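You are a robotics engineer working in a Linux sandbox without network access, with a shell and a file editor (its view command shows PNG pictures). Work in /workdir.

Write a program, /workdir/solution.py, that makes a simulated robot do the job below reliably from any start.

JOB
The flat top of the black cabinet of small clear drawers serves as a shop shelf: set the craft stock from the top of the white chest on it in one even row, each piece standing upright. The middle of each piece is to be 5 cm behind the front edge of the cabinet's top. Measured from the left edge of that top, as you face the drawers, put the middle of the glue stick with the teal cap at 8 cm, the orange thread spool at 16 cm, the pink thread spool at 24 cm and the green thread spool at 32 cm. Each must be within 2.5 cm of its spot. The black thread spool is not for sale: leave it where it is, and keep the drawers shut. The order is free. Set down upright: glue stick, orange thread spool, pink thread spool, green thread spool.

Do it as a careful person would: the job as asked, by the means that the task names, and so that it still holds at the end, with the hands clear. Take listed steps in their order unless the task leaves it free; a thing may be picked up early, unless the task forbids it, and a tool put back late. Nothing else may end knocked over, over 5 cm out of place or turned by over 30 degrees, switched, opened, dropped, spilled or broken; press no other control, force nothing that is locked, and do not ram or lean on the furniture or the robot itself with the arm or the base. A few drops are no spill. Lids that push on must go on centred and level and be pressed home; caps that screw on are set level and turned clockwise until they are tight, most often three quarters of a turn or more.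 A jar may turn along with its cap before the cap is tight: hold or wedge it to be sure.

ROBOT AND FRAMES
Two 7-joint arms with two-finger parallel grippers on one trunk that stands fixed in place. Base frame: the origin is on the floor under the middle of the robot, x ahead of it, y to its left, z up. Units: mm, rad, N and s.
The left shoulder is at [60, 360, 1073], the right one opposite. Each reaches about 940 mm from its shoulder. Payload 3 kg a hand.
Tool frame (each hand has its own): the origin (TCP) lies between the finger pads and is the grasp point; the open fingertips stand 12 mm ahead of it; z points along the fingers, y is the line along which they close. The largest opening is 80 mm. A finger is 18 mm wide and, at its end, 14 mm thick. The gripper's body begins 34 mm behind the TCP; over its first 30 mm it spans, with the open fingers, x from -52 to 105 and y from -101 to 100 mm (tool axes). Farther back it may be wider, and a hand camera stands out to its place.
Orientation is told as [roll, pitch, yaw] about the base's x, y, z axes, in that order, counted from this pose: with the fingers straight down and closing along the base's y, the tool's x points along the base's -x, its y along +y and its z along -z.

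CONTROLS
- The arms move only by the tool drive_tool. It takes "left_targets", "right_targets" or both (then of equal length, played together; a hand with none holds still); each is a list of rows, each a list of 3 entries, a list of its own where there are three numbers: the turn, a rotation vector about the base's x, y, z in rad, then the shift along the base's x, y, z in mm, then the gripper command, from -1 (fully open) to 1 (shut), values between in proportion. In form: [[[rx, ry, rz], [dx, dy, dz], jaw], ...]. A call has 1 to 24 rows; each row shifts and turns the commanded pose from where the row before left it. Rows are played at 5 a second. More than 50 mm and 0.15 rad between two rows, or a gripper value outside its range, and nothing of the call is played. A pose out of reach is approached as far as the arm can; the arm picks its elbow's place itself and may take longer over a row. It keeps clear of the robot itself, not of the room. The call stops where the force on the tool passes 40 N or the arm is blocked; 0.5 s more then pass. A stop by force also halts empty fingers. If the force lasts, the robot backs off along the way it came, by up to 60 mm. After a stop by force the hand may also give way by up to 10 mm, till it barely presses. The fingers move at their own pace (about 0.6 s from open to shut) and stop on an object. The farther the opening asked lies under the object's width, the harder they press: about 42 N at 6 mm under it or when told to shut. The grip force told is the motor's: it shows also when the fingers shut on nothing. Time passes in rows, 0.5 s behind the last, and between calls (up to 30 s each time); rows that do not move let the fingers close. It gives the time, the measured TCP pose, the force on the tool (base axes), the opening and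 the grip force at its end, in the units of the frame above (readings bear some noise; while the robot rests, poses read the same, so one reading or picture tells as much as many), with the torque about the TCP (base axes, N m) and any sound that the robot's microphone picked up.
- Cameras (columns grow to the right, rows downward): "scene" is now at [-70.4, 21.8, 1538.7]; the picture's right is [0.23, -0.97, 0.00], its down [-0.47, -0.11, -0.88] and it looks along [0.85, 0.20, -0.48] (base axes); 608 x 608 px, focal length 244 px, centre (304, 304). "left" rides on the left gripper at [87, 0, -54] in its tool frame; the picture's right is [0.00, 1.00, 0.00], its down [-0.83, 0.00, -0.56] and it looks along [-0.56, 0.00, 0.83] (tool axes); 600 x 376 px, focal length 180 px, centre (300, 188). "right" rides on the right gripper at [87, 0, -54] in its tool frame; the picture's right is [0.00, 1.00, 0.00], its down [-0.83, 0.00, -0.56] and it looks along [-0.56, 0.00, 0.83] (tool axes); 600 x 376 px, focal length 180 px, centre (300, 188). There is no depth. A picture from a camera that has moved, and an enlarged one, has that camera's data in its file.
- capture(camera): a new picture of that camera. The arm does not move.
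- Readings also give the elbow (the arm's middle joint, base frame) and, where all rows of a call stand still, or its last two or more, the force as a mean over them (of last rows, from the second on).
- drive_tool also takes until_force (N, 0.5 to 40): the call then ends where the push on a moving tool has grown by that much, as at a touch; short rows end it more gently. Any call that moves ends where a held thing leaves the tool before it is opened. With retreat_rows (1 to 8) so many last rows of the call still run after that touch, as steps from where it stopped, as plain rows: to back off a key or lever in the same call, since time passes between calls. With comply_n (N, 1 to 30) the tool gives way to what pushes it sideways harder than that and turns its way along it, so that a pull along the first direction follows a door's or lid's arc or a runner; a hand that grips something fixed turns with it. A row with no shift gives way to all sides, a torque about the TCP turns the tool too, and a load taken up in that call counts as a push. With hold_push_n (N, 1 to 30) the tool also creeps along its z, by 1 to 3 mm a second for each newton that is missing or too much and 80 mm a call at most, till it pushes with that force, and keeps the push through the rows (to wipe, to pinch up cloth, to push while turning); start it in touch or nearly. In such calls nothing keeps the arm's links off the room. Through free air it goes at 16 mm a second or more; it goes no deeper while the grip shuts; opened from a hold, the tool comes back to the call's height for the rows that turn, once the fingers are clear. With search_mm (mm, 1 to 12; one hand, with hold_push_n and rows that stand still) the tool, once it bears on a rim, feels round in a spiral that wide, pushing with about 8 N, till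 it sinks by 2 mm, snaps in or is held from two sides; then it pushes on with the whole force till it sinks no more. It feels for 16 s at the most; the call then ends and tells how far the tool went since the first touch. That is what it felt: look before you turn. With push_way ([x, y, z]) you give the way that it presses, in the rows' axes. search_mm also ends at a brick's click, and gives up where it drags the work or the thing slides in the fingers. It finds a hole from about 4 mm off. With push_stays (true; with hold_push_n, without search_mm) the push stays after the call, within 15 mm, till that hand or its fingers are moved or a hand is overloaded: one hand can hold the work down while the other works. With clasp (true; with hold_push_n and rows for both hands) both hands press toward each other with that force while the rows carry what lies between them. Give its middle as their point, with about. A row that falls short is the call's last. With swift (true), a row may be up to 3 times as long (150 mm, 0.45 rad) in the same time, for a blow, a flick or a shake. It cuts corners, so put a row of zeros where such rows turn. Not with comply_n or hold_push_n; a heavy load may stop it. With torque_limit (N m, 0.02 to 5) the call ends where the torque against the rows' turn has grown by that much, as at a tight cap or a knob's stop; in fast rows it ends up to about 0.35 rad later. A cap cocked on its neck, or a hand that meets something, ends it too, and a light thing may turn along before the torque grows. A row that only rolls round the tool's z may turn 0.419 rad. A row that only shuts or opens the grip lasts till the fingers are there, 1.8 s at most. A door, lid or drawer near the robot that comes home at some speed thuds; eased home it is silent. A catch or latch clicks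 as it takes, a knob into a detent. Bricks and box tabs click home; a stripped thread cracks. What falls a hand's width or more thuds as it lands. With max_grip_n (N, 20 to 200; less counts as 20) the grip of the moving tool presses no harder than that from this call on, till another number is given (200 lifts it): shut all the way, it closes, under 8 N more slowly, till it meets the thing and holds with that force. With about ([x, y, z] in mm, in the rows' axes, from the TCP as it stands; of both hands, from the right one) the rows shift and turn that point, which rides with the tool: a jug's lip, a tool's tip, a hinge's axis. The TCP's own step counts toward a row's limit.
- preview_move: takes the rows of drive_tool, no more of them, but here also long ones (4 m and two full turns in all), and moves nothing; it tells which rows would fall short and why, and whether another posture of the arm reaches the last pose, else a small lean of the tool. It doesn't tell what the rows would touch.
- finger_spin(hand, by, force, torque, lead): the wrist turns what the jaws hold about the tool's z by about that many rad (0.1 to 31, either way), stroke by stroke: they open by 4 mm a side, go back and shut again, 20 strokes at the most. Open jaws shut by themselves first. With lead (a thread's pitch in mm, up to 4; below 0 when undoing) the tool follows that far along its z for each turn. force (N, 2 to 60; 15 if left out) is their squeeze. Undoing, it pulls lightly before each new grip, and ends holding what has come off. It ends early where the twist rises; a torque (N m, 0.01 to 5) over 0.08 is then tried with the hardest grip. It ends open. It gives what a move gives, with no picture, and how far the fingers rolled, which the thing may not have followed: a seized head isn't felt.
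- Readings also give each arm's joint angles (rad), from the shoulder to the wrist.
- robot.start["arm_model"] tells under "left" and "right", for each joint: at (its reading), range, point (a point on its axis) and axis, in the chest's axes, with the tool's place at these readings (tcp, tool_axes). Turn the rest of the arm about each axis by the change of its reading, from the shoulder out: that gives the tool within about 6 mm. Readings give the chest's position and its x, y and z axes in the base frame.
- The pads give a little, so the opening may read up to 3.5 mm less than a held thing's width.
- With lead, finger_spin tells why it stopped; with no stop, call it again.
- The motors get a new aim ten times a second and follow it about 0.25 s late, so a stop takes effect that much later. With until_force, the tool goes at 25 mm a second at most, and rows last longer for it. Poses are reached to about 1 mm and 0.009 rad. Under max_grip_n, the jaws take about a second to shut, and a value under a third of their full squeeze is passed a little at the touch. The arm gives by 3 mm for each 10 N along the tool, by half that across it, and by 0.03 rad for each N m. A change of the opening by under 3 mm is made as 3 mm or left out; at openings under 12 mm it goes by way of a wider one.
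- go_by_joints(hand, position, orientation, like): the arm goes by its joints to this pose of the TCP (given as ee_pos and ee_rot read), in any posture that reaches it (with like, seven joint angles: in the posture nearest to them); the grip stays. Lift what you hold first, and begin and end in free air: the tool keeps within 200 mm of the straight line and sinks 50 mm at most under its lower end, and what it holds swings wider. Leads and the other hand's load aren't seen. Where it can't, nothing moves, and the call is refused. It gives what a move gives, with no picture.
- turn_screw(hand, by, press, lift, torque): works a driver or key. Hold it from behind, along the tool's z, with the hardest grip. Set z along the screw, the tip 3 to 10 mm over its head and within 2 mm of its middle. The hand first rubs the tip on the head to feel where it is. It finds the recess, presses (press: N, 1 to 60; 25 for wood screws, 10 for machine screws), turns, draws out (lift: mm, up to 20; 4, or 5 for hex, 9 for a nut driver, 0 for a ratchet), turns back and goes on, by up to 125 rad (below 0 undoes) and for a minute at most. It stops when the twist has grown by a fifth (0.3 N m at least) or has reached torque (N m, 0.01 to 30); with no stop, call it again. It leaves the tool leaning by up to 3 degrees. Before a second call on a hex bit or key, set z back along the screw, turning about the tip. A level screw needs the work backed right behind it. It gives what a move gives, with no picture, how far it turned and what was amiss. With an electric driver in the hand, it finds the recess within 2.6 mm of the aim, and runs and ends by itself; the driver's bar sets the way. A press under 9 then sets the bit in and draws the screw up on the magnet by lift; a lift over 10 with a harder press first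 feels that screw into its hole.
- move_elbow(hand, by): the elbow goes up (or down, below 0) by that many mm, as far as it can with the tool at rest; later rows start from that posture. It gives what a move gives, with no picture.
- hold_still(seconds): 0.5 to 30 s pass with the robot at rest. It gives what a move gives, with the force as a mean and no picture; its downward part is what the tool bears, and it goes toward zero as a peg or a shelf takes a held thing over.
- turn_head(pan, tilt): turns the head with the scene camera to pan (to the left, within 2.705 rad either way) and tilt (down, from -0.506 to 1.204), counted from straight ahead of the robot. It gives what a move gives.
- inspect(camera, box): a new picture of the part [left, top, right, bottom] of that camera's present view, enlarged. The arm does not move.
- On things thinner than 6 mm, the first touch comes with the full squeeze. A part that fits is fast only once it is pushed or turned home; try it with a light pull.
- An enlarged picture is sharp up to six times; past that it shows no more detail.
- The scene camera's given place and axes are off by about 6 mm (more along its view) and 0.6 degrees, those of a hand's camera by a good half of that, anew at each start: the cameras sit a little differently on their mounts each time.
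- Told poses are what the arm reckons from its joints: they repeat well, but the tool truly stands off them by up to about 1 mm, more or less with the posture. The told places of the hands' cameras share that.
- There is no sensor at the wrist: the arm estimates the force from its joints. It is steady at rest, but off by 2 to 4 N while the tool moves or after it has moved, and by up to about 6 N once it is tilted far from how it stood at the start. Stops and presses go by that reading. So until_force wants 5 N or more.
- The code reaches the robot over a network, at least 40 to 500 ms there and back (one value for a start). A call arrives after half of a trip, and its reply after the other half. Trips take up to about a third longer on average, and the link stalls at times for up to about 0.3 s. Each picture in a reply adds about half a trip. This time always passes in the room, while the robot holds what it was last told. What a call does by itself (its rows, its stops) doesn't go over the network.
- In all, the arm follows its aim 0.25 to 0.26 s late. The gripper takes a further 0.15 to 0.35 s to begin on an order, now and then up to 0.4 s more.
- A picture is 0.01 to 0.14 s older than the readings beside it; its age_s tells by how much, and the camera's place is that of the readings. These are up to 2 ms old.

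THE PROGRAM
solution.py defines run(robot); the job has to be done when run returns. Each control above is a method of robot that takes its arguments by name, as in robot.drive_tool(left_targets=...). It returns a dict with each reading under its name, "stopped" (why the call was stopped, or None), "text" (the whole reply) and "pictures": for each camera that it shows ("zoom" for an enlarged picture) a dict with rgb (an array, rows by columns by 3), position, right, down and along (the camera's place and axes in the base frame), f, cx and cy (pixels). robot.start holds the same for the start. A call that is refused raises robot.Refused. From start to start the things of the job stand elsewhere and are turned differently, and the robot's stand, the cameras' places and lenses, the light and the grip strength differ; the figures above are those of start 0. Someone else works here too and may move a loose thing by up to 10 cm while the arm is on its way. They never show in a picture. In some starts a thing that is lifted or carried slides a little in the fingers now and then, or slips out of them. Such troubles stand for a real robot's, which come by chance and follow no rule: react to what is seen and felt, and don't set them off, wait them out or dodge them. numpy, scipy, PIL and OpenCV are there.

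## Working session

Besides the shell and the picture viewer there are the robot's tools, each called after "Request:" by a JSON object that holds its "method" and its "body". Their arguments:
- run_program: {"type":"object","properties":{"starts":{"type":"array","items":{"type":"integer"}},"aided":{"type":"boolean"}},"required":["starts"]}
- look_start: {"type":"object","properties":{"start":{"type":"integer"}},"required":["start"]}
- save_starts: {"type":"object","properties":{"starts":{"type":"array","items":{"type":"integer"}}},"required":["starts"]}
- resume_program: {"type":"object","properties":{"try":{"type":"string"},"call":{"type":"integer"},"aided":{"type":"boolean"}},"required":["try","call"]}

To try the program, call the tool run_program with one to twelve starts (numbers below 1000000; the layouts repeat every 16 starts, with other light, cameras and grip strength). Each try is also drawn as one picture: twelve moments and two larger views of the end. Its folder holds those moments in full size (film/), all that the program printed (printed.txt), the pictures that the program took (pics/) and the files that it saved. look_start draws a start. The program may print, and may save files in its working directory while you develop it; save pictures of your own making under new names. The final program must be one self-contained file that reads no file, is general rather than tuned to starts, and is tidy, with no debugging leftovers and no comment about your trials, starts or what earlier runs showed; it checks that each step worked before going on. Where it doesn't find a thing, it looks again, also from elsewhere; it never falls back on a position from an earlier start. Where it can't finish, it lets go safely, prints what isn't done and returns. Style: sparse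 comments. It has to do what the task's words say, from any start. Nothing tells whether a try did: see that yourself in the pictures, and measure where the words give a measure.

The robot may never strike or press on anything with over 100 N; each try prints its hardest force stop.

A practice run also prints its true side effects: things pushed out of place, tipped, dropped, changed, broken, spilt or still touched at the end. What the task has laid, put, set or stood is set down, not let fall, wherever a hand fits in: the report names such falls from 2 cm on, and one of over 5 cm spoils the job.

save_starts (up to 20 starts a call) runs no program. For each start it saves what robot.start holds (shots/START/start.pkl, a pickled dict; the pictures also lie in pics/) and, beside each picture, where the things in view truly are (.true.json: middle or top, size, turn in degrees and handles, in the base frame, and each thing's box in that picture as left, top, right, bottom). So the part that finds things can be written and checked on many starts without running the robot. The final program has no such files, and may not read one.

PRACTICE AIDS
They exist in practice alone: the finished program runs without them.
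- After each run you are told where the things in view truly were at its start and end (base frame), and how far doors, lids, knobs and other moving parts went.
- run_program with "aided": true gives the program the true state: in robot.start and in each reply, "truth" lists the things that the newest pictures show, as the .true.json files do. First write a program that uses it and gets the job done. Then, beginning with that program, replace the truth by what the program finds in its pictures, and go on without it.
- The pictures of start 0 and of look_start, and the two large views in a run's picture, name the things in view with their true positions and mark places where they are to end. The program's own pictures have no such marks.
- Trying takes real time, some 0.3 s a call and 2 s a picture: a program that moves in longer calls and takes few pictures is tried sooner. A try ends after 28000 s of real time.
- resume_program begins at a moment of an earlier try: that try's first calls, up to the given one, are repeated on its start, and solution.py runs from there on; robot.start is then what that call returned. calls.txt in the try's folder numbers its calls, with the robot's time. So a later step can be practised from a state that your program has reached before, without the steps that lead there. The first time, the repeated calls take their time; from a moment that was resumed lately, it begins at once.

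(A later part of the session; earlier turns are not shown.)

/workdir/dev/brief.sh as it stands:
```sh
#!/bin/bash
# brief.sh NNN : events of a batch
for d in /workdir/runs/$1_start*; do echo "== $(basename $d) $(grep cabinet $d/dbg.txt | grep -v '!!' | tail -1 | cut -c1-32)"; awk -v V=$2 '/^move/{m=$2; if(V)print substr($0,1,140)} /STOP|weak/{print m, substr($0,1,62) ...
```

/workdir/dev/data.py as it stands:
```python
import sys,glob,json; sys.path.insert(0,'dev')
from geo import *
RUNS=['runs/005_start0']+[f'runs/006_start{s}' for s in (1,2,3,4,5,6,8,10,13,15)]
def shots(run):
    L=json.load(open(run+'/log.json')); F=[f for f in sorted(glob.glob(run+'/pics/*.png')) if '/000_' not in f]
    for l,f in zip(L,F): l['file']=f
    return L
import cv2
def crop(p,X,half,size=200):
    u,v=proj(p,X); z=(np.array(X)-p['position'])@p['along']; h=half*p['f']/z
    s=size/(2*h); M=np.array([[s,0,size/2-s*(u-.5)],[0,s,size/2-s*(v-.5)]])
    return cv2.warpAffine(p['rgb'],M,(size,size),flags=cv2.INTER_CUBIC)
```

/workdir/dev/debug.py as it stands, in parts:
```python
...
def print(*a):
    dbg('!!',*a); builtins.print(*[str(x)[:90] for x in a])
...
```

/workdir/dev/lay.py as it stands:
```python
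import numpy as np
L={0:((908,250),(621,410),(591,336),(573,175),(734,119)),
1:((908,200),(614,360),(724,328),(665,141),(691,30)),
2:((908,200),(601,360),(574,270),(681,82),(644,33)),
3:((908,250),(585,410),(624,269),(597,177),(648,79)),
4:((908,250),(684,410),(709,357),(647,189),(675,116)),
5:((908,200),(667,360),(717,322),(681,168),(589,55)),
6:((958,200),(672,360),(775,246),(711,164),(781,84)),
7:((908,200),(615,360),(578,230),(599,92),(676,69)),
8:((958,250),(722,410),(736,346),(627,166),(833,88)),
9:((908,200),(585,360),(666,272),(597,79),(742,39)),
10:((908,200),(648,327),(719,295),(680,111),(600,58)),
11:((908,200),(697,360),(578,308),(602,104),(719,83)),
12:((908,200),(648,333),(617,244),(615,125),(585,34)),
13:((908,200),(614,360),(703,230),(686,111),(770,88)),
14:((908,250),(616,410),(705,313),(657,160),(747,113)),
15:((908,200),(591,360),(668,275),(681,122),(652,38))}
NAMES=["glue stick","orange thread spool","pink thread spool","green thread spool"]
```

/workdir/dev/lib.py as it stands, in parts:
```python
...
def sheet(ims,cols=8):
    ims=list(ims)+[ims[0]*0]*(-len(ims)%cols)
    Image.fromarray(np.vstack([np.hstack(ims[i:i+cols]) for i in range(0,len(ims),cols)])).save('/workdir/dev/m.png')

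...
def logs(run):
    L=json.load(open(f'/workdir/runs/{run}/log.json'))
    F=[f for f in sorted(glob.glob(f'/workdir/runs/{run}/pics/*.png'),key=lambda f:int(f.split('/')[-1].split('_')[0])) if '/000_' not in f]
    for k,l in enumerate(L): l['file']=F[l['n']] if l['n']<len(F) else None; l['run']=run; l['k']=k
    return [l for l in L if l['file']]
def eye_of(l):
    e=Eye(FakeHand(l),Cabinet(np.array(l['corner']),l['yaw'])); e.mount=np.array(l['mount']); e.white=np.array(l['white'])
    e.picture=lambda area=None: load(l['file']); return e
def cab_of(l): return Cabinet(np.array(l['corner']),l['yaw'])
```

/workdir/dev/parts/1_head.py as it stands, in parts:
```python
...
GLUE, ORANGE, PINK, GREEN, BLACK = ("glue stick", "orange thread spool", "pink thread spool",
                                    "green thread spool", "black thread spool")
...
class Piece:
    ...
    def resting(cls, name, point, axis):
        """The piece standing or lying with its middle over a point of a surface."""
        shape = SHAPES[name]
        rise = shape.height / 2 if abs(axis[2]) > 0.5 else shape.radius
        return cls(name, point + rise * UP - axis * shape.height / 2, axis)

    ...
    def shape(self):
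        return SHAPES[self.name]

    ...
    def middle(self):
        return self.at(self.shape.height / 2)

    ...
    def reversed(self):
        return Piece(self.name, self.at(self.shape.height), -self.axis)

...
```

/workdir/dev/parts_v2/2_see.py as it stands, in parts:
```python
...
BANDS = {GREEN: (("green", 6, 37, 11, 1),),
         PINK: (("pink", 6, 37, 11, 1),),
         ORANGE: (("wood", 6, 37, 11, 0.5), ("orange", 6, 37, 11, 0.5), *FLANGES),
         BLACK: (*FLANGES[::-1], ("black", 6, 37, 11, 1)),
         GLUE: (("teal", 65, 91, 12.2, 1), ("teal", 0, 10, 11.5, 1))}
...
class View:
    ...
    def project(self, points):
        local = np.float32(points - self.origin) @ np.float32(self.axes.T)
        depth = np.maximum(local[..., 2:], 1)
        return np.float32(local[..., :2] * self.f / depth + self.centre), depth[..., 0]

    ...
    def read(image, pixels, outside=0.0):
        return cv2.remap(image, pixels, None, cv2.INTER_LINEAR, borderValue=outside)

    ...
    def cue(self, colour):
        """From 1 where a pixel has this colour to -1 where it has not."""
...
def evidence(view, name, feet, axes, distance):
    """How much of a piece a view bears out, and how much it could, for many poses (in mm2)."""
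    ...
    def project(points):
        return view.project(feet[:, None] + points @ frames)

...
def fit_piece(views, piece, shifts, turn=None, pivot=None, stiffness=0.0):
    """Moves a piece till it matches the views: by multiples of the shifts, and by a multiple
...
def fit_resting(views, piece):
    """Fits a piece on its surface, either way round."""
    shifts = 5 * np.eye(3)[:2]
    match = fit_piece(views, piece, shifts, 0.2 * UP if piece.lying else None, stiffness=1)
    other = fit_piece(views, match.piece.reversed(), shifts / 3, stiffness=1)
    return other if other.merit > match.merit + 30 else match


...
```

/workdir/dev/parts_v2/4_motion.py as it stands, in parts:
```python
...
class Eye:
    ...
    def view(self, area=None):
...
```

Request:
{"method": "run_program", "body": {"starts": [0,2,3,4], "aided": true}}

```text
start 0: the program ran to its end; ended at 811 s after 383 calls; force stops 0; side effects: thread spool tipped; thread spool tipped; thread spool was dropped, not set down; glue was dropped, not set down; thread spool was dropped, not set down; picture: runs/020_start0/film.png
truly, at the start (base frame, mm): glue stick middle [621.0, 410.0, 861.0], turned -90.0 degrees; button cabinet top top [908.0, 250.0, 1120.0], turned -90.0 degrees; thread spool middle [591.0, 336.0, 841.0], turned -107.0 degrees; thread spool middle [573.0, 175.0, 841.0], turned 176.0 degrees; thread spool middle [734.0, 119.0, 841.0], turned -27.0 degrees
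truly, at the end (base frame, mm): glue stick middle [878.0, 370.0, 1161.0], turned -134.0 degrees; button cabinet top top [908.0, 250.0, 1120.0], turned -90.0 degrees; thread spool middle [673.0, 229.0, 834.0], turned -143.0 degrees; thread spool middle [627.0, 406.0, 834.0], turned -180.0 degrees; thread spool middle [880.0, 129.0, 1141.0], turned -44.0 degrees; glue stick cap middle [878.0, 370.0, 1200.0], turned -134.0 degrees; top second button cabinet drawer middle [903.0, 298.0, 1068.0], slid to 0.0 (shut 0.0, open 125.0); top third button cabinet drawer middle [903.0, 201.0, 1068.0], slid to 0.0 (shut 0.0, open 125.0); top left button cabinet drawer middle [903.0, 395.0, 1068.0], slid to 0.0 (shut 0.0, open 125.0); second second button cabinet drawer middle [903.0, 298.0, 995.0], slid to 0.0 (shut 0.0, open 125.0); second third button cabinet drawer middle [903.0, 201.0, 995.0], slid to 0.0 (shut 0.0, open 125.0); top right button cabinet drawer middle [903.0, 104.0, 1068.0], slid to 0.0 (shut 0.0, open 125.0); second left button cabinet drawer middle [903.0, 395.0, 995.0], slid to 0.0 (shut 0.0, open 125.0); second right button cabinet drawer middle [903.0, 104.0, 995.0], slid to 0.0 (shut 0.0, open 125.0); third second button cabinet drawer middle [903.0, 298.0, 922.0], slid to 0.0 (shut 0.0, open 125.0); third third button cabinet drawer middle [903.0, 201.0, 922.0], slid to 0.0 (shut 0.0, open 125.0)
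truly, parts that move: pattern book front half turns from 0 (shut) to 180 (open) degrees: -0 at the start, -0 to -0 on the way, -0 at the end; top third button cabinet drawer slides from 0 (shut) to 125 (open) mm: 0 at the start, 0 to 0 on the way, 0 at the end; top second button cabinet drawer slides from 0 (shut) to 125 (open) mm: 0 at the start, 0 to 0 on the way, 0 at the end; top left button cabinet drawer slides from 0 (shut) to 125 (open) mm: 0 at the start, 0 to 0 on the way, 0 at the end; top right button cabinet drawer slides from 0 (shut) to 125 (open) mm: 0 at the start, 0 to 0 on the way, 0 at the end; second second button cabinet drawer slides from 0 (shut) to 125 (open) mm: 0 at the start, 0 to 0 on the way, 0 at the end; second third button cabinet drawer slides from 0 (shut) to 125 (open) mm: 0 at the start, 0 to 0 on the way, 0 at the end; second left button cabinet drawer slides from 0 (shut) to 125 (open) mm: 0 at the start, 0 to 0 on the way, 0 at the end
dropped on purpose
dropped on purpose
dropped on purpose
dropped on purpose
the orange thread spool is not where it was
the orange thread spool is not where it was
the orange thread spool is not where it was
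the orange thread spool is not where it was
the orange thread spool is not where it was
the orange thread spool is not where it was
the orange thread spool is not where it was
the orange thread spool is not where it was
the black thread spool is not where it was
the pink thread spool has shifted
the pink thread spool has shifted
the pink thread spool has shifted
the pink thread spool has shifted
the pink thread spool has shifted
the pink thread spool has shifted
Not done: the pink thread spool is not standing in its place.
Not done: the orange thread spool is not standing in its place.

start 2: the program ran to its end; ended at 437 s after 226 calls; force stops 0; side effects: none; picture: runs/020_start2/film.png
truly, at the start (base frame, mm): glue stick middle [601.0, 360.0, 861.0], turned -90.0 degrees; button cabinet top top [908.0, 200.0, 1120.0], turned -90.0 degrees; thread spool middle [574.0, 270.0, 841.0], turned -103.0 degrees; thread spool middle [681.0, 82.0, 841.0], turned 77.0 degrees; thread spool middle [644.0, 33.0, 841.0], turned 0.0 degrees; glue stick cap middle [601.0, 360.0, 900.0], turned -90.0 degrees
truly, at the end (base frame, mm): glue stick middle [879.0, 319.0, 1161.0], turned -135.0 degrees; button cabinet top top [908.0, 200.0, 1120.0], turned -90.0 degrees; thread spool middle [878.0, 239.0, 1141.0], turned -126.0 degrees; thread spool middle [877.0, 159.0, 1141.0], turned -45.0 degrees; thread spool middle [876.0, 79.0, 1141.0], turned -80.0 degrees; glue stick cap middle [879.0, 319.0, 1200.0], turned -135.0 degrees; top second button cabinet drawer middle [903.0, 248.0, 1068.0], slid to 0.0 (shut 0.0, open 125.0); top third button cabinet drawer middle [903.0, 151.0, 1068.0], slid to 0.0 (shut 0.0, open 125.0); top left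 button cabinet drawer middle [903.0, 345.0, 1068.0], slid to 0.0 (shut 0.0, open 125.0); second second button cabinet drawer middle [903.0, 248.0, 995.0], slid to 0.0 (shut 0.0, open 125.0); second third button cabinet drawer middle [903.0, 151.0, 995.0], slid to 0.0 (shut 0.0, open 125.0); top right button cabinet drawer middle [903.0, 54.0, 1068.0], slid to 0.0 (shut 0.0, open 125.0); second left button cabinet drawer middle [903.0, 345.0, 995.0], slid to 0.0 (shut 0.0, open 125.0); second right button cabinet drawer middle [903.0, 54.0, 995.0], slid to 0.0 (shut 0.0, open 125.0); third second button cabinet drawer middle [903.0, 248.0, 922.0], slid to 0.0 (shut 0.0, open 125.0); third third button cabinet drawer middle [903.0, 151.0, 922.0], slid to 0.0 (shut 0.0, open 125.0)
truly, parts that move: pattern book front half turns from 0 (shut) to 180 (open) degrees: -0 at the start, -0 to -0 on the way, -0 at the end; top second button cabinet drawer slides from 0 (shut) to 125 (open) mm: 0 at the start, 0 to 0 on the way, 0 at the end; top third button cabinet drawer slides from 0 (shut) to 125 (open) mm: 0 at the start, 0 to 0 on the way, 0 at the end; top left button cabinet drawer slides from 0 (shut) to 125 (open) mm: 0 at the start, 0 to 0 on the way, 0 at the end; second second button cabinet drawer slides from 0 (shut) to 125 (open) mm: 0 at the start, 0 to 0 on the way, 0 at the end; top right button cabinet drawer slides from 0 (shut) to 125 (open) mm: 0 at the start, 0 to 0 on the way, 0 at the end; second third button cabinet drawer slides from 0 (shut) to 125 (open) mm: 0 at the start, 0 to 0 on the way, 0 at the end; second left button cabinet drawer slides from 0 (shut) to 125 (open) mm: 0 at the start, 0 to 0 on the way, 0 at the end
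dropped on purpose
dropped on purpose
dropped on purpose
dropped on purpose
the black thread spool is not where it was

start 3: the program ran to its end; ended at 448 s after 237 calls; force stops 0; side effects: none; picture: runs/020_start3/film.png
truly, at the start (base frame, mm): glue stick middle [585.0, 410.0, 861.0], turned -90.0 degrees; button cabinet top top [908.0, 250.0, 1120.0], turned -90.0 degrees; thread spool middle [624.0, 269.0, 841.0], turned 26.0 degrees; thread spool middle [597.0, 177.0, 841.0], turned -100.0 degrees; thread spool middle [648.0, 79.0, 841.0], turned -101.0 degrees; right window sash middle [142.0, 702.0, 1540.0], turned to 0.0 degrees (shut 0.0, open 80.0)
truly, at the end (base frame, mm): glue stick middle [877.0, 370.0, 1161.0], turned 114.0 degrees; button cabinet top top [908.0, 250.0, 1120.0], turned -90.0 degrees; thread spool middle [877.0, 290.0, 1141.0], turned -2.0 degrees; thread spool middle [877.0, 209.0, 1141.0], turned -158.0 degrees; thread spool middle [877.0, 129.0, 1141.0], turned -134.0 degrees; glue stick cap middle [877.0, 370.0, 1200.0], turned 114.0 degrees; top second button cabinet drawer middle [903.0, 299.0, 1068.0], slid to 0.0 (shut 0.0, open 125.0); top third button cabinet drawer middle [903.0, 202.0, 1068.0], slid to 0.0 (shut 0.0, open 125.0); top left button cabinet drawer middle [903.0, 396.0, 1068.0], slid to 0.0 (shut 0.0, open 125.0); second second button cabinet drawer middle [903.0, 299.0, 995.0], slid to 0.0 (shut 0.0, open 125.0); second third button cabinet drawer middle [903.0, 202.0, 995.0], slid to 0.0 (shut 0.0, open 125.0); top right button cabinet drawer middle [903.0, 105.0, 1068.0], slid to 0.0 (shut 0.0, open 125.0); second left button cabinet drawer middle [903.0, 396.0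, 995.0], slid to 0.0 (shut 0.0, open 125.0); second right button cabinet drawer middle [903.0, 105.0, 995.0], slid to 0.0 (shut 0.0, open 125.0); third second button cabinet drawer middle [903.0, 299.0, 922.0], slid to 0.0 (shut 0.0, open 125.0); third third button cabinet drawer middle [903.0, 202.0, 922.0], slid to 0.0 (shut 0.0, open 125.0)
truly, parts that move: right window sash turns from 0 (shut) to 80 (open) degrees: 0 at the start, 0 to 0 on the way, 0 at the end; pattern book front half turns from 0 (shut) to 180 (open) degrees: -0 at the start, -0 to -0 on the way, -0 at the end; top third button cabinet drawer slides from 0 (shut) to 125 (open) mm: 0 at the start, 0 to 0 on the way, 0 at the end; top second button cabinet drawer slides from 0 (shut) to 125 (open) mm: 0 at the start, 0 to 0 on the way, 0 at the end; top left button cabinet drawer slides from 0 (shut) to 125 (open) mm: 0 at the start, 0 to 0 on the way, 0 at the end; top right button cabinet drawer slides from 0 (shut) to 125 (open) mm: 0 at the start, 0 to 0 on the way, 0 at the end; second second button cabinet drawer slides from 0 (shut) to 125 (open) mm: 0 at the start, 0 to 0 on the way, 0 at the end; second third button cabinet drawer slides from 0 (shut) to 125 (open) mm: 0 at the start, 0 to 0 on the way, 0 at the end
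dropped on purpose
dropped on purpose
dropped on purpose
dropped on purpose

start 4: the program ran to its end; ended at 765 s after 387 calls; force stops 0; side effects: thread spool tipped; thread spool tipped; thread spool on the floor; thread spool was dropped, not set down; thread spool was let fall 11 cm into its place; picture: runs/020_start4/film.png
truly, at the start (base frame, mm): glue stick middle [684.0, 410.0, 861.0], turned -90.0 degrees; button cabinet top top [908.0, 250.0, 1120.0], turned -90.0 degrees; thread spool middle [709.0, 357.0, 841.0], turned 90.0 degrees; thread spool middle [647.0, 189.0, 841.0], turned -180.0 degrees; thread spool middle [675.0, 116.0, 841.0], turned 14.0 degrees; part-used ball of yarn middle [820.0, 40.0, 1561.0], turned 50.0 degrees
truly, at the end (base frame, mm): glue stick middle [874.0, 370.0, 1161.0], turned -131.0 degrees; button cabinet top top [908.0, 250.0, 1120.0], turned -90.0 degrees; thread spool middle [722.0, 352.0, 834.0], turned 64.0 degrees; thread spool middle [876.0, 211.0, 1141.0], turned 74.0 degrees; thread spool middle [320.0, 308.0, 14.0], turned 137.0 degrees; glue stick cap middle [874.0, 370.0, 1200.0], turned -131.0 degrees; top second button cabinet drawer middle [903.0, 298.0, 1068.0], slid to 0.0 (shut 0.0, open 125.0); top third button cabinet drawer middle [903.0, 201.0, 1068.0], slid to 0.0 (shut 0.0, open 125.0); top left button cabinet drawer middle [903.0, 395.0, 1068.0], slid to 0.0 (shut 0.0, open 125.0); second second button cabinet drawer middle [903.0, 298.0, 995.0], slid to 0.0 (shut 0.0, open 125.0); second third button cabinet drawer middle [903.0, 201.0, 995.0], slid to 0.0 (shut 0.0, open 125.0); top right button cabinet drawer middle [903.0, 104.0, 1068.0], slid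 to 0.0 (shut 0.0, open 125.0); second left button cabinet drawer middle [903.0, 395.0, 995.0], slid to 0.0 (shut 0.0, open 125.0); second right button cabinet drawer middle [903.0, 104.0, 995.0], slid to 0.0 (shut 0.0, open 125.0); third second button cabinet drawer middle [903.0, 298.0, 922.0], slid to 0.0 (shut 0.0, open 125.0); third third button cabinet drawer middle [903.0, 201.0, 922.0], slid to 0.0 (shut 0.0, open 125.0)
truly, parts that move: pattern book front half turns from 0 (shut) to 180 (open) degrees: -0 at the start, -0 to -0 on the way, -0 at the end; top second button cabinet drawer slides from 0 (shut) to 125 (open) mm: 0 at the start, 0 to 0 on the way, 0 at the end; top third button cabinet drawer slides from 0 (shut) to 125 (open) mm: 0 at the start, 0 to 0 on the way, 0 at the end; top left button cabinet drawer slides from 0 (shut) to 125 (open) mm: 0 at the start, 0 to 0 on the way, 0 at the end; top right button cabinet drawer slides from 0 (shut) to 125 (open) mm: 0 at the start, 0 to 0 on the way, 0 at the end; second second button cabinet drawer slides from 0 (shut) to 125 (open) mm: 0 at the start, 0 to 0 on the way, 0 at the end; second third button cabinet drawer slides from 0 (shut) to 125 (open) mm: 0 at the start, 0 to 0 on the way, 0 at the end; second left button cabinet drawer slides from 0 (shut) to 125 (open) mm: 0 at the start, 0 to 0 on the way, 0 at the end
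dropped on purpose
dropped on purpose
dropped on purpose
dropped on purpose
the orange thread spool is not where it was
the green thread spool is not where it was
the orange thread spool is not where it was
the orange thread spool is not where it was
the hand stopped on its way: stopped in row 4 (left hand): the held thing left the tool; t
the green thread spool slid in the fingers
the green thread spool did not touch down
the green thread spool did not touch down
the hand stopped on its way: stopped in row 10 (left hand): the held thing left the tool; 
the orange thread spool is not where it was
the orange thread spool is not where it was
the orange thread spool is not where it was
Not done: the green thread spool was not found.
Not done: the orange thread spool is not standing in its place.
```

```bash
cd /workdir && dev/brief.sh 020 v | awk '!s[$0]++' | cut -c1-120 | sed 's/\. / /g; s/\.\]/]/g' | head -130
```

```text
== 020_start0 cabinet [ 826.3  449.2 1119.2] 0
move green room 14 14 [733.8 119.2 845.3 45 0 ] [ 877.7 130.3 1145.3 45 -15 ] t33
DROP gre [ -75 -319 122] [ 45 -15]
move green room 14 14 [760.7 149.1 845.3 45 -15 ] [ 877.7 130.3 1145.3 45 -15 ] t79
move pink room 14 14 [572.4 174.2 845.3 45 30 ] [ 876.8 210 1145.3 45 -7.5] t120
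DROP pin [-157 -248 238] [44.9 1.5]
LIES thr [-149 -335 22] 180 | seen pin [-147 -335] -180 z-1
move orange room 14 14 [589.2 334.6 845.3 45 45 ] [ 876 290 1145.3 45 -7.5] t160
DROP ora [-222 -127 194] [45 35]
LIES thr [-156 -219 15] 90 | seen ora [-155 -218] 125 z0
move glue stick room 18 18 [619.2 409.3 874.9 55 60 ] [ 874.9 368.8 1174.9 55 22.5] t203
DROP glu [-75 -81 212] [55 22.5]
LIES thr [-156 -219 15] 90 | seen ora [-156 -219] 126 z0
move glue stick room 12 18 [751.5 367.3 874.9 55 30 ] [ 874.9 368.8 1174.9 55 22.5] t248
move orange room 6 14 [670.6 232.2 838.4 -35 126.3] [ 872.6 289.1 1144.9 55 7.5] t292
!! the orange is not where it was
LIES thr [-156 -219 15] 90 | seen ora [-155 -219] 127 z0
LIES thr [-149 -335 22] 180 | seen pin [-146 -335] -180 z-1
move orange room 7 14 [671.5 232.2 838.5 -30 126.8] [ 872.5 289 1144.7 60 7.5] t324
move orange room 6 14 [671.1 232.4 838.4 -35 126.7] [ 872.8 288.4 1144.9 55 15 ] t360
LIES thr [-156 -219 15] 90 | seen ora [-155 -218] 127 z0
move orange room 7 14 [671.4 232.3 838.5 -30 126.5] [ 872.7 288.3 1144.7 60 15 ] t397
LIES thr [-156 -219 15] 90 | seen ora [-155 -219] 125 z0
move orange room 6 14 [671.2 232.5 838.4 -35 125.1] [ 872.6 289.1 1144.9 55 7.5] t433
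move orange room 6 14 [671 232.5 838.4 -35 125.5] [ 872.6 289.1 1144.9 55 7.5] t472
LIES thr [-156 -219 15] 90 | seen ora [-155 -219] 126 z0
move orange room 6 14 [671 232.3 838.4 -35 126 ] [ 872.6 289.1 1144.9 55 7.5] t509
move orange room 6 14 [671.4 232.2 838.4 -35 125.8] [ 872.6 289.1 1144.9 55 7.5] t548
LIES thr [-156 -219 15] 90 | seen ora [-155 -218] 126 z0
move pink room 11 6 [682.1 114.3 843.2 -35 120 ] [626.8 404.7 836.7 50 90 ] t584
!! the black is not where it was
move pink room 11 6 [682.2 114 843.2 -35 120 ] [626.8 404.7 836.7 50 90 ] t624
!! the pink has shifted
move pink room 14 14 [682.9 110.1 845.3 45 75 ] [ 876.8 209.8 1145.3 45 0 ] t656
move pink room 11 6 [680.8 113.9 843.2 -35 120 ] [626.8 404.7 836.7 50 90 ] t667
move pink room 14 14 [682 111.3 845.3 45 75 ] [ 876.8 210 1145.3 45 -7.5] t692
move pink room 11 6 [680.9 113.9 843.2 -35 120 ] [626.8 404.7 836.7 50 90 ] t704
move pink room 14 14 [682.3 109.9 845.3 45 75 ] [ 876.8 210 1145.3 45 -7.5] t729
move pink room 11 6 [681.1 113.9 843.2 -35 120 ] [626.8 404.7 836.7 50 90 ] t741
move none t787
LIES thr [-200 -41 15] 90 | seen pin [-201 -40] 88 z-0
move none t802
!! Not done: the pink is not standing in its place.
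!! Not done: the orange is not standing in its place.
== 020_start2 cabinet [ 828.5  399  1119.8] -
move orange room 14 14 [572.1 268 845.9 45 15 ] [ 875.3 238.9 1145.9 45 -7.5] t31
DROP ora [-256 -132 71] [45 15.1]
move orange room 14 14 [580.3 275.6 845.9 45 15 ] [ 875.3 238.9 1145.9 45 -7.5] t76
move glue stick room 18 16 [600.8 356.7 875.5 55 45 ] [ 875.6 318 1175.5 55 15 ] t120
DROP glu [-150 -62 130] [55.1 29.7]
move glue stick room 18 16 [679.3 335.7 875.5 55 45 ] [ 875.6 318 1175.5 55 15 ] t157
move green room 7 14 [640.8 30.4 846.2 35 15 ] [ 874.8 79.3 1146.2 35 -22.5] t200
DROP gre [-184 -369 122] [35.2 15 ]
LIES thr [-182 -346 14] 90 | seen gre [-185 -350] 80 z0
move pink room 11 14 [677.8 78.5 846.1 40 15 ] [ 875.1 157.9 1146.1 40 22.5] t237
DROP pin [ -75 -241 154] [40 22.5]
 joints differ [-1.6 -0.3 2.1 2 0.1 0.6 -2.7] [-0.5 0.3 1.1 2 -0.8 0.8 -2.1] [ 636.7 60.9 1060.1 23.9 0.1]
LIES thr [-182 -346 14] 90 | seen gre [-184 -349] 81 z0
LIES thr [-104 -177 14] 90 | seen pin [-104 -179] 119 z0
move green room 6 14 [642.7 55.2 838.9 -35 81.3] [ 870.9 78.6 1145.5 55 0 ] t283
LIES thr [-104 -177 14] 90 | seen pin [-104 -179] 119 z-0
move green room 6 14 [642.6 55.5 838.9 -35 81.2] [ 870.9 78.6 1145.5 55 0 ] t318
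move pink room 6 13 [721.4 224.7 838.9 -35 118.6] [ 871.5 158.6 1145.5 55 0 ] t370
move none t415
move none t429
== 020_start3 cabinet [ 827.8  449.1 1119.6] -
move pink room 14 14 [595.3 175.4 845.7 45 0 ] [ 875.2 209.3 1145.7 45 -7.5] t31
DROP pin [ -75 -240 111] [45 -7.5]
LIES thr [ -74 -206 14] 90 | seen pin [ -74 -208] 93 z0
move green room 14 14 [646.1 76.4 846.1 35 0 ] [ 875.4 129.4 1146.1 35 -15 ] t76
DROP gre [-129 -346 52] [34.9 -7.2]
LIES thr [ -74 -206 14] 90 | seen pin [ -74 -208] 93 z-0
move green room 14 14 [702.6 91.5 845.7 45 15 ] [ 875 129.5 1145.7 45 -15 ] t117
move orange room 14 14 [622.9 266.1 845.7 45 30 ] [ 875.4 289.3 1145.7 45 -7.5] t163
DROP ora [-200 -182 172] [44.9 26.5]
LIES thr [ -74 -206 14] 90 | seen pin [ -74 -208] 92 z0
move orange room 14 14 [627.8 248.2 845.7 45 30 ] [ 875.4 289.3 1145.7 45 -7.5] t200
move glue stick room 18 15 [585.1 406.1 875.3 55 60 ] [ 875.3 368.4 1175.3 55 15 ] t242
DROP glu [-144 -65 173] [54.9 33.4]
LIES glu [-194 -16 13] 90 | seen glu [-195 -13] 135 z0
move pink room 7 10 [751.4 241.2 838.8 35 2.5] [667.4 261.2 838.8 0 90 ] t278
move pink room 7 9 [663.2 260.1 838.9 -30 178.9] [ 871.7 209 1145.1 60 0 ] t324
move glue stick room 6 10 [625.6 442.9 837.5 -25 135.5] [ 872.1 367.5 1174.9 65 15 ] t380
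move none t427
move none t441
== 020_start4 cabinet [ 825   449.8 1120.8] 0
move pink room 14 14 [644.4 188.8 846.9 45 0 ] [ 874.6 210.4 1146.9 45 -7.5] t30
DROP pin [-120 -248 106] [44.9 -4.3]
LIES thr [-124 -206 13] 90 | seen pin [-125 -206] 88 z-0
move green room 14 14 [672.9 116.5 846.9 45 -15 ] [ 875.2 130.7 1146.9 45 -15 ] t76
DROP gre [ -75 -319 248] [ 45 -15]
LIES thr [-124 -206 13] 90 | seen pin [-125 -206] 87 z0
LIES thr [ -82 -354 13] 90 | seen gre [ -81 -354] -106 z-0
move orange room 10 14 [706.3 355.1 846.9 45 60 ] [ 874 290.4 1146.9 45 -7.5] t121
DROP ora [-118 -94 143] [45.3 60.1]
LIES thr [-124 -206 13] 90 | seen pin [-125 -206] 89 z0
LIES thr [ -82 -354 13] 90 | seen gre [ -81 -354] -105 z-0
LIES thr [-104 -97 13] 90 | seen ora [-105 -97] -28 z0
move glue stick room 18 18 [681 407.6 876.5 55 45 ] [ 873.3 369.2 1176.5 55 22.5] t164
DROP glu [-128 -49 102] [54.9 40.1]
LIES thr [-104 -97 13] 90 | seen ora [-106 -96] 154 z0
LIES thr [-124 -206 13] 90 | seen pin [-125 -205] 88 z0
LIES thr [ -82 -354 13] 90 | seen gre [ -81 -354] -104 z0
move glue stick room 18 18 [698.8 400.7 876.5 55 60 ] [ 873.3 369.2 1176.5 55 22.5] t208
move orange room 7 14 [716.5 354.5 840.1 -30 154 ] [ 870.6 289.4 1146.3 60 7.5] t251
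LIES thr [-104 -97 13] 90 | seen ora [-106 -97] -28 z0
LIES thr [-124 -206 13] 90 | seen pin [-125 -206] 88 z0
LIES thr [ -82 -354 13] 90 | seen gre [ -82 -354] -105 z-0
move pink room 9 10 [701.2 246.5 840.4 -15 87.8] [ 873 209.6 1147.2 70 7.5] t285
!! the green is not where it was
LIES thr [-104 -97 13] 90 | seen ora [-106 -96] 153 z0
LIES thr [-124 -206 13] 90 | seen pin [-125 -205] 87 z-0
LIES thr [ -82 -354 13] 90 | seen gre [ -82 -354] -106 z-0
move orange room 6 14 [716.2 354.6 839.9 -35 153.1] [ 870.9 288.7 1146.5 55 15 ] t320
LIES thr [-104 -97 13] 90 | seen ora [-105 -96] 152 z0
LIES thr [ -82 -354 13] 90 | seen gre [ -82 -355] -106 z-0
move orange room 6 14 [716.5 354.6 839.9 -35 152.3] [ 870.7 289.4 1146.5 55 7.5] t359
LIES thr [-104 -97 13] 90 | seen ora [-106 -96] -28 z0
LIES thr [-124 -206 13] 90 | seen pin [-125 -205] 89 z0
move pink room 5 11 [701.4 247.2 840.3 -20 88.5] [ 875.3 210.1 1148.8 60 0 ] t399
move green room 7 7 [750.3 114.4 839.8 40 45.2] [686.3 198.7 839.8 40 0 ] t451
green STOP stopped in row 4 (left hand): the held thing left the t [743.7 122.7 865.7 39.9 41.1] 0.0 [ 0.2 0.7 0.3 1.6 -
LIES thr [ -82 -354 13] 90 | seen gre [ -61 -359] -103 z-0
LIES thr [ -61 -359 13] 90 | seen gre [ -61 -359] -103 z-0
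move green room 5 7 [765.6 88.7 839.8 40 47.1] [664.8 198.7 839.8 40 0 ] t490
!! the green slid in the fingers
!! the green did not touch down
LIES thr [-104 -97 13] 90 | seen ora [-105 -97] -26 z0
LIES thr [-157 -253 64] 87 | seen
LIES thr [-157 -253 48] 87 | seen
```

```bash
cd /workdir && grep -n -B4 -m2 '!! the orange' runs/020_start0/dbg.txt | cut -c1-200; grep -n -B3 -m3 '!! the pink' runs/020_start0/dbg.txt | cut -c1-200; grep -n -B3 -m2 '!! the orange' runs/020_start4/dbg.txt | cut -c1-200;  grep -n -B3 -m1 '!! the green' runs/020_start4/dbg.txt | cut -c1-200; grep -n -A22  'move green thread spool room 7 7' runs/020_start4/dbg.txt | grep -v -e LIES -e survey| cut -c1-200
```

```text
59-  look#40 t282 [ 875.  369. 1175.   55.   22.] w24.0 glu [ 877.   369.7 1164.7] [ -0.   0. 100.] held ang 0 true [877.0, 370.0, 1162.0] tilt 1 intool [-9.1 -0.2  9.5]
60-  look#41 t287 [ 830.  351. 1208.   55.   22.] w51.9 glu [ 878.9  369.8 1164.7] [  0.   0. 100.] true [878.0, 370.0, 1161.0] tilt 0 intool [-9.2  0.5 69.5]
61-move orange thread spool room 6 14 [670.6 232.2 838.4 -35.  126.3] [ 872.6  289.1 1144.9   55.     7.5] t292
62-  look#42 t301 [671. 232. 958. -36. 126.] w51.9 ora [673.1 228.8 832.9] [-59.  81.   0.] true [673.0, 229.0, 834.0] tilt 90 intool [ 69.3  -0.6 103.5]
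63:!! the orange thread spool is not where it was
--
65-LIES thr [-156. -219.   15.] 90 | seen ora [-155. -219.] 127 z0
66-LIES thr [-149. -335.   22.] 180 | seen pin [-146. -335.] -180 z-1
67-move orange thread spool room 7 14 [671.5 232.2 838.5 -30.  126.8] [ 872.5  289.  1144.7   60.     7.5] t324
68-  look#46 t337 [672. 232. 959. -30. 127.] w51.9 ora [673.9 229.  832.9] [-60.  80.   0.] true [673.0, 229.0, 834.0] tilt 90 intool [ 60.3  -0.8 109.6]
69:!! the orange thread spool is not where it was
116-  look#78 t641 [683. 114. 962. -35. 120.] w51.9 pin [680.1 112.5 840.7] [  -0.   -0. -100.] true [681.0, 113.0, 841.0] tilt 180 intool [70.1 -0.8 99. ]
117-  look#79 t643 [679. 114. 904. -35. 120.] w51.9 pin [680.8 111.8 840.7] [  -0.   -0. -100.] true [681.0, 113.0, 841.0] tilt 180 intool [34.4  1.3 53.3]
118-  look#80 t646 [680. 113. 842. -35. 120.] w51.9 pin [683.5 112.2 840.7] [  0.   0. 100.] true [681.0, 113.0, 841.0] tilt 180 intool [0.2 0.7 1.7]
119:!! the pink thread spool has shifted
120-move pink thread spool room 14 14 [682.9 110.1 845.3  45.   75. ] [ 876.8  209.8 1145.3   45.     0. ] t656
121-  look#81 t662 [683. 110. 966.  45.  75.] w51.9 pin [681.7 112.4 840.7] [  -0.   -0. -100.] true [681.0, 113.0, 841.0] tilt 180 intool [-86.4  -3.   90.5]
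122:!! the pink thread spool has shifted
--
124-  look#82 t677 [681. 114. 963. -35. 120.] w51.9 pin [680.5 112.9 840.7] [  -0.   -0. -100.] true [681.0, 113.0, 841.0] tilt 180 intool [ 69.6  -0.4 100.4]
125-  look#83 t680 [680. 113. 904. -35. 120.] w51.9 pin [680.9 111.4 840.7] [  -0.   -0. -100.] true [681.0, 113.0, 841.0] tilt 180 intool [35.   0.7 51.8]
126-  look#84 t683 [680. 114. 842. -35. 120.] w51.9 pin [682.5 113.3 840.7] [  0.   0. 100.] true [681.0, 113.0, 841.0] tilt 180 intool [-0.2  0.3  1.7]
127:!! the pink thread spool has shifted
54-  look#34 t246 [ 828.  350. 1211.   55.   23.] w52.0 glu [ 873.5  370.3 1166.3] [  0.   0. 100.] true [874.0, 370.0, 1161.0] tilt 0 intool [-11.9  -0.3  69.5]
55-move orange thread spool room 7 14 [716.5 354.5 840.1 -30.  154. ] [ 870.6  289.4 1146.3   60.     7.5] t251
56-  look#35 t262 [716. 355. 960. -30. 154.] w52.0 ora [720.1 352.7 834.5] [-90.  44.   0.] true [722.0, 352.0, 834.0] tilt 90 intool [ 56.8  -0.1 112.3]
57:!! the orange thread spool is not where it was
--
68-LIES thr [ -82. -354.   13.] 90 | seen gre [ -82. -354.] -106 z-0
69-move orange thread spool room 6 14 [716.2 354.6 839.9 -35.  153.1] [ 870.9  288.7 1146.5   55.    15. ] t320
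70-  look#43 t337 [716. 354. 960. -35. 153.] w52.0 ora [719.9 352.7 834.5] [-89.  45.   0.] true [722.0, 352.0, 834.0] tilt 90 intool [ 67.2   1.8 106.9]
71:!! the orange thread spool is not where it was
61-LIES thr [ -82. -354.   13.] 90 | seen gre [ -82. -354.] -105 z-0
62-move pink thread spool room 9 10 [701.2 246.5 840.4 -15.   87.8] [ 873.   209.6 1147.2   70.     7.5] t285
63-  look#39 t300 [701. 247. 960. -15.  88.] w52.0 pin [701.4 243.5 834.5] [  2. 100.   0.] true [702.0, 243.0, 834.0] tilt 90 intool [ 28.5   1.4 123.2]
64:!! the green thread spool is not where it was
93:move green thread spool room 7 7 [750.3 114.4 839.8  40.   45.2] [686.3 198.7 839.8  40.    0. ] t451
94-  look#58 t462 [750. 115. 958.  40.  45.] w71.8 gre [746.1  95.1 834.5] [-26. -97.   0.] true [746.0, 95.0, 834.0] tilt 90 intool [-92.5  11.5  84.8]
95-  look#59 t464 [750. 114. 900.  40.  45.] w71.8 gre [745.9  94.5 834.5] [-24. -97.   0.] true [746.0, 95.0, 834.0] tilt 90 intool [-55.   10.3  39.4]
96-  look#60 t466 [750. 114. 840.  40.  45.] w71.8 gre [745.7  94.7 834.5] [-30. -95.   0.] true [746.0, 95.0, 834.0] tilt 90 intool [-16.3  10.2  -6.2]
97-  route [ -77. -335. -256.] [ -77. -335. -256.] [-140. -250. -256.] [-140. -250. -256.]
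98-  STOP stopped in row 4 (left hand): the held thing left the tool; the commanded pose is now the measured one [743.7 122.7 865.7  39.9  41.1] 0.0 [ 0.2  0.7  0.3  1.6 -1.2  0.9 -1.2]
99-!! the hand stopped on its way: stopped in row 4 (left hand): the held thing left the tool; the commanded pose is now the measured one
104-move green thread spool room 5 7 [765.6  88.7 839.8  40.   47.1] [664.8 198.7 839.8  40.    0. ] t490
105-  look#64 t506 [766.  89. 959.  40.  47.] w72.2 gre [766.9  90.2 834.5] [-26. -97.   0.] true [767.0, 90.0, 834.0] tilt 90 intool [-78.5   0.1  97.6]
106-  look#65 t508 [766.  88. 899.  40.  47.] w72.2 gre [766.9  90.3 834.5] [-23. -97.   0.] true [767.0, 90.0, 834.0] tilt 90 intool [-40.1  -0.2  51.6]
107-  look#66 t511 [766.  89. 840.  41.  47.] w72.2 gre [766.7  90.6 834.5] [-20. -98.   0.] true [767.0, 90.0, 834.0] tilt 90 intool [-2.8  0.3  5.9]
108-  route [ -62. -360. -256.] [ -62. -360. -256.] [-162. -250. -256.] [-162. -250. -256.]
109-  look#67 t518 [665. 198. 865.  40.   0.] w26.5 gre [682.3 197.7 851.7] [-99.  -0.  12.] held ang 7 true [685.0, 195.0, 859.0] tilt 87 intool [11.5  3.1 17.6]
110-!! the green thread spool slid in the fingers
111-  route [-162. -251. -231.] [-162. -251. -231.] [-177. -249. -231.] [-177. -249. -231.]
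112-  look#68 t521 [649. 199. 890.  40.   0.] w26.5 gre [666.6 199.1 877. ] [-99.  -0.  12.] held ang 0 true [670.0, 196.0, 885.0] tilt 87 intool [12.5  3.5 17.4]
113-  look#69 t522 [650. 199. 875.  40.  -0.] w26.5 gre [666.9 198.7 861.5] [-99.   1.  12.] held ang 0 true [670.0, 196.0, 869.0] tilt 87 intool [12.   3.1 17.6]
114-  touch [  0.2  -0.  -10.4] [-1.3, -1.3, 0.5]
115-!! the green thread spool did not touch down
```

```bash
cd /workdir && cat > /tmp/a.py <<'E'
exec(open('/workdir/dev/lib.py').read())
ims=[]
def show(run,k,name,mid,ax):
    l=logs(run)[k]; v=eye_of(l).view(); cab=cab_of(l)
    p=Piece.resting(name,np.array([*mid,cab.base]),np.array(ax,float)); m=fit_resting([v],p)
    f,po=evidence(v,name,m.piece.foot[None],m.piece.axis[None],np.linalg.norm(v.origin-p.middle))
    r=fit_piece([v],m.piece.reversed(),np.eye(3)[:2]*2,stiffness=1)
    print(run,k,'share %.2f found %.0f raw %.0f poss %.0f rev %.0f'%(m.share,m.found,f[0],m.possible,r.found),m.piece.axis)
    u,z=v.project(p.middle[None]); h=p.shape.height*.9*v.f/z[0]; s=300/(2*h); o=150-s*u[0]
    M=np.array([[s,0,o[0]],[0,s,o[1]]])
    ims.append(cv2.warpAffine(np.uint8(np.clip(v.rgb,0,255)),M,(300,300),flags=cv2.INTER_CUBIC))
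    c=v.cue(BANDS[name][0][0]); cues.append(cv2.warpAffine(np.uint8(np.dstack([c*127+128]*3)),M,(300,300)))
cues=[]
show('020_start0',42,ORANGE,(673,229),(-.59,.81,0))
show('020_start4',35,ORANGE,(722,352),(-.9,.44,0))
show('020_start0',79,PINK,(681,113),(0,0,-1))
show('020_start0',80,PINK,(681,113),(0,0,-1))
sheet(ims+cues,4)
E
python3 /tmp/a.py
```

```text
020_start0 42 share 0.39 found 564 raw 564 poss 1447 rev 387 [-0.6  0.8  0. ]
020_start4 35 share 0.37 found 474 raw 475 poss 1282 rev 374 [ 0.9 -0.5 -0. ]
020_start0 79 share 0.90 found 685 raw 685 poss 760 rev 635 [ 0.  0. -1.]
020_start0 80 share 0.94 found 690 raw 665 poss 733 rev 690 [-0. -0.  1.]
```

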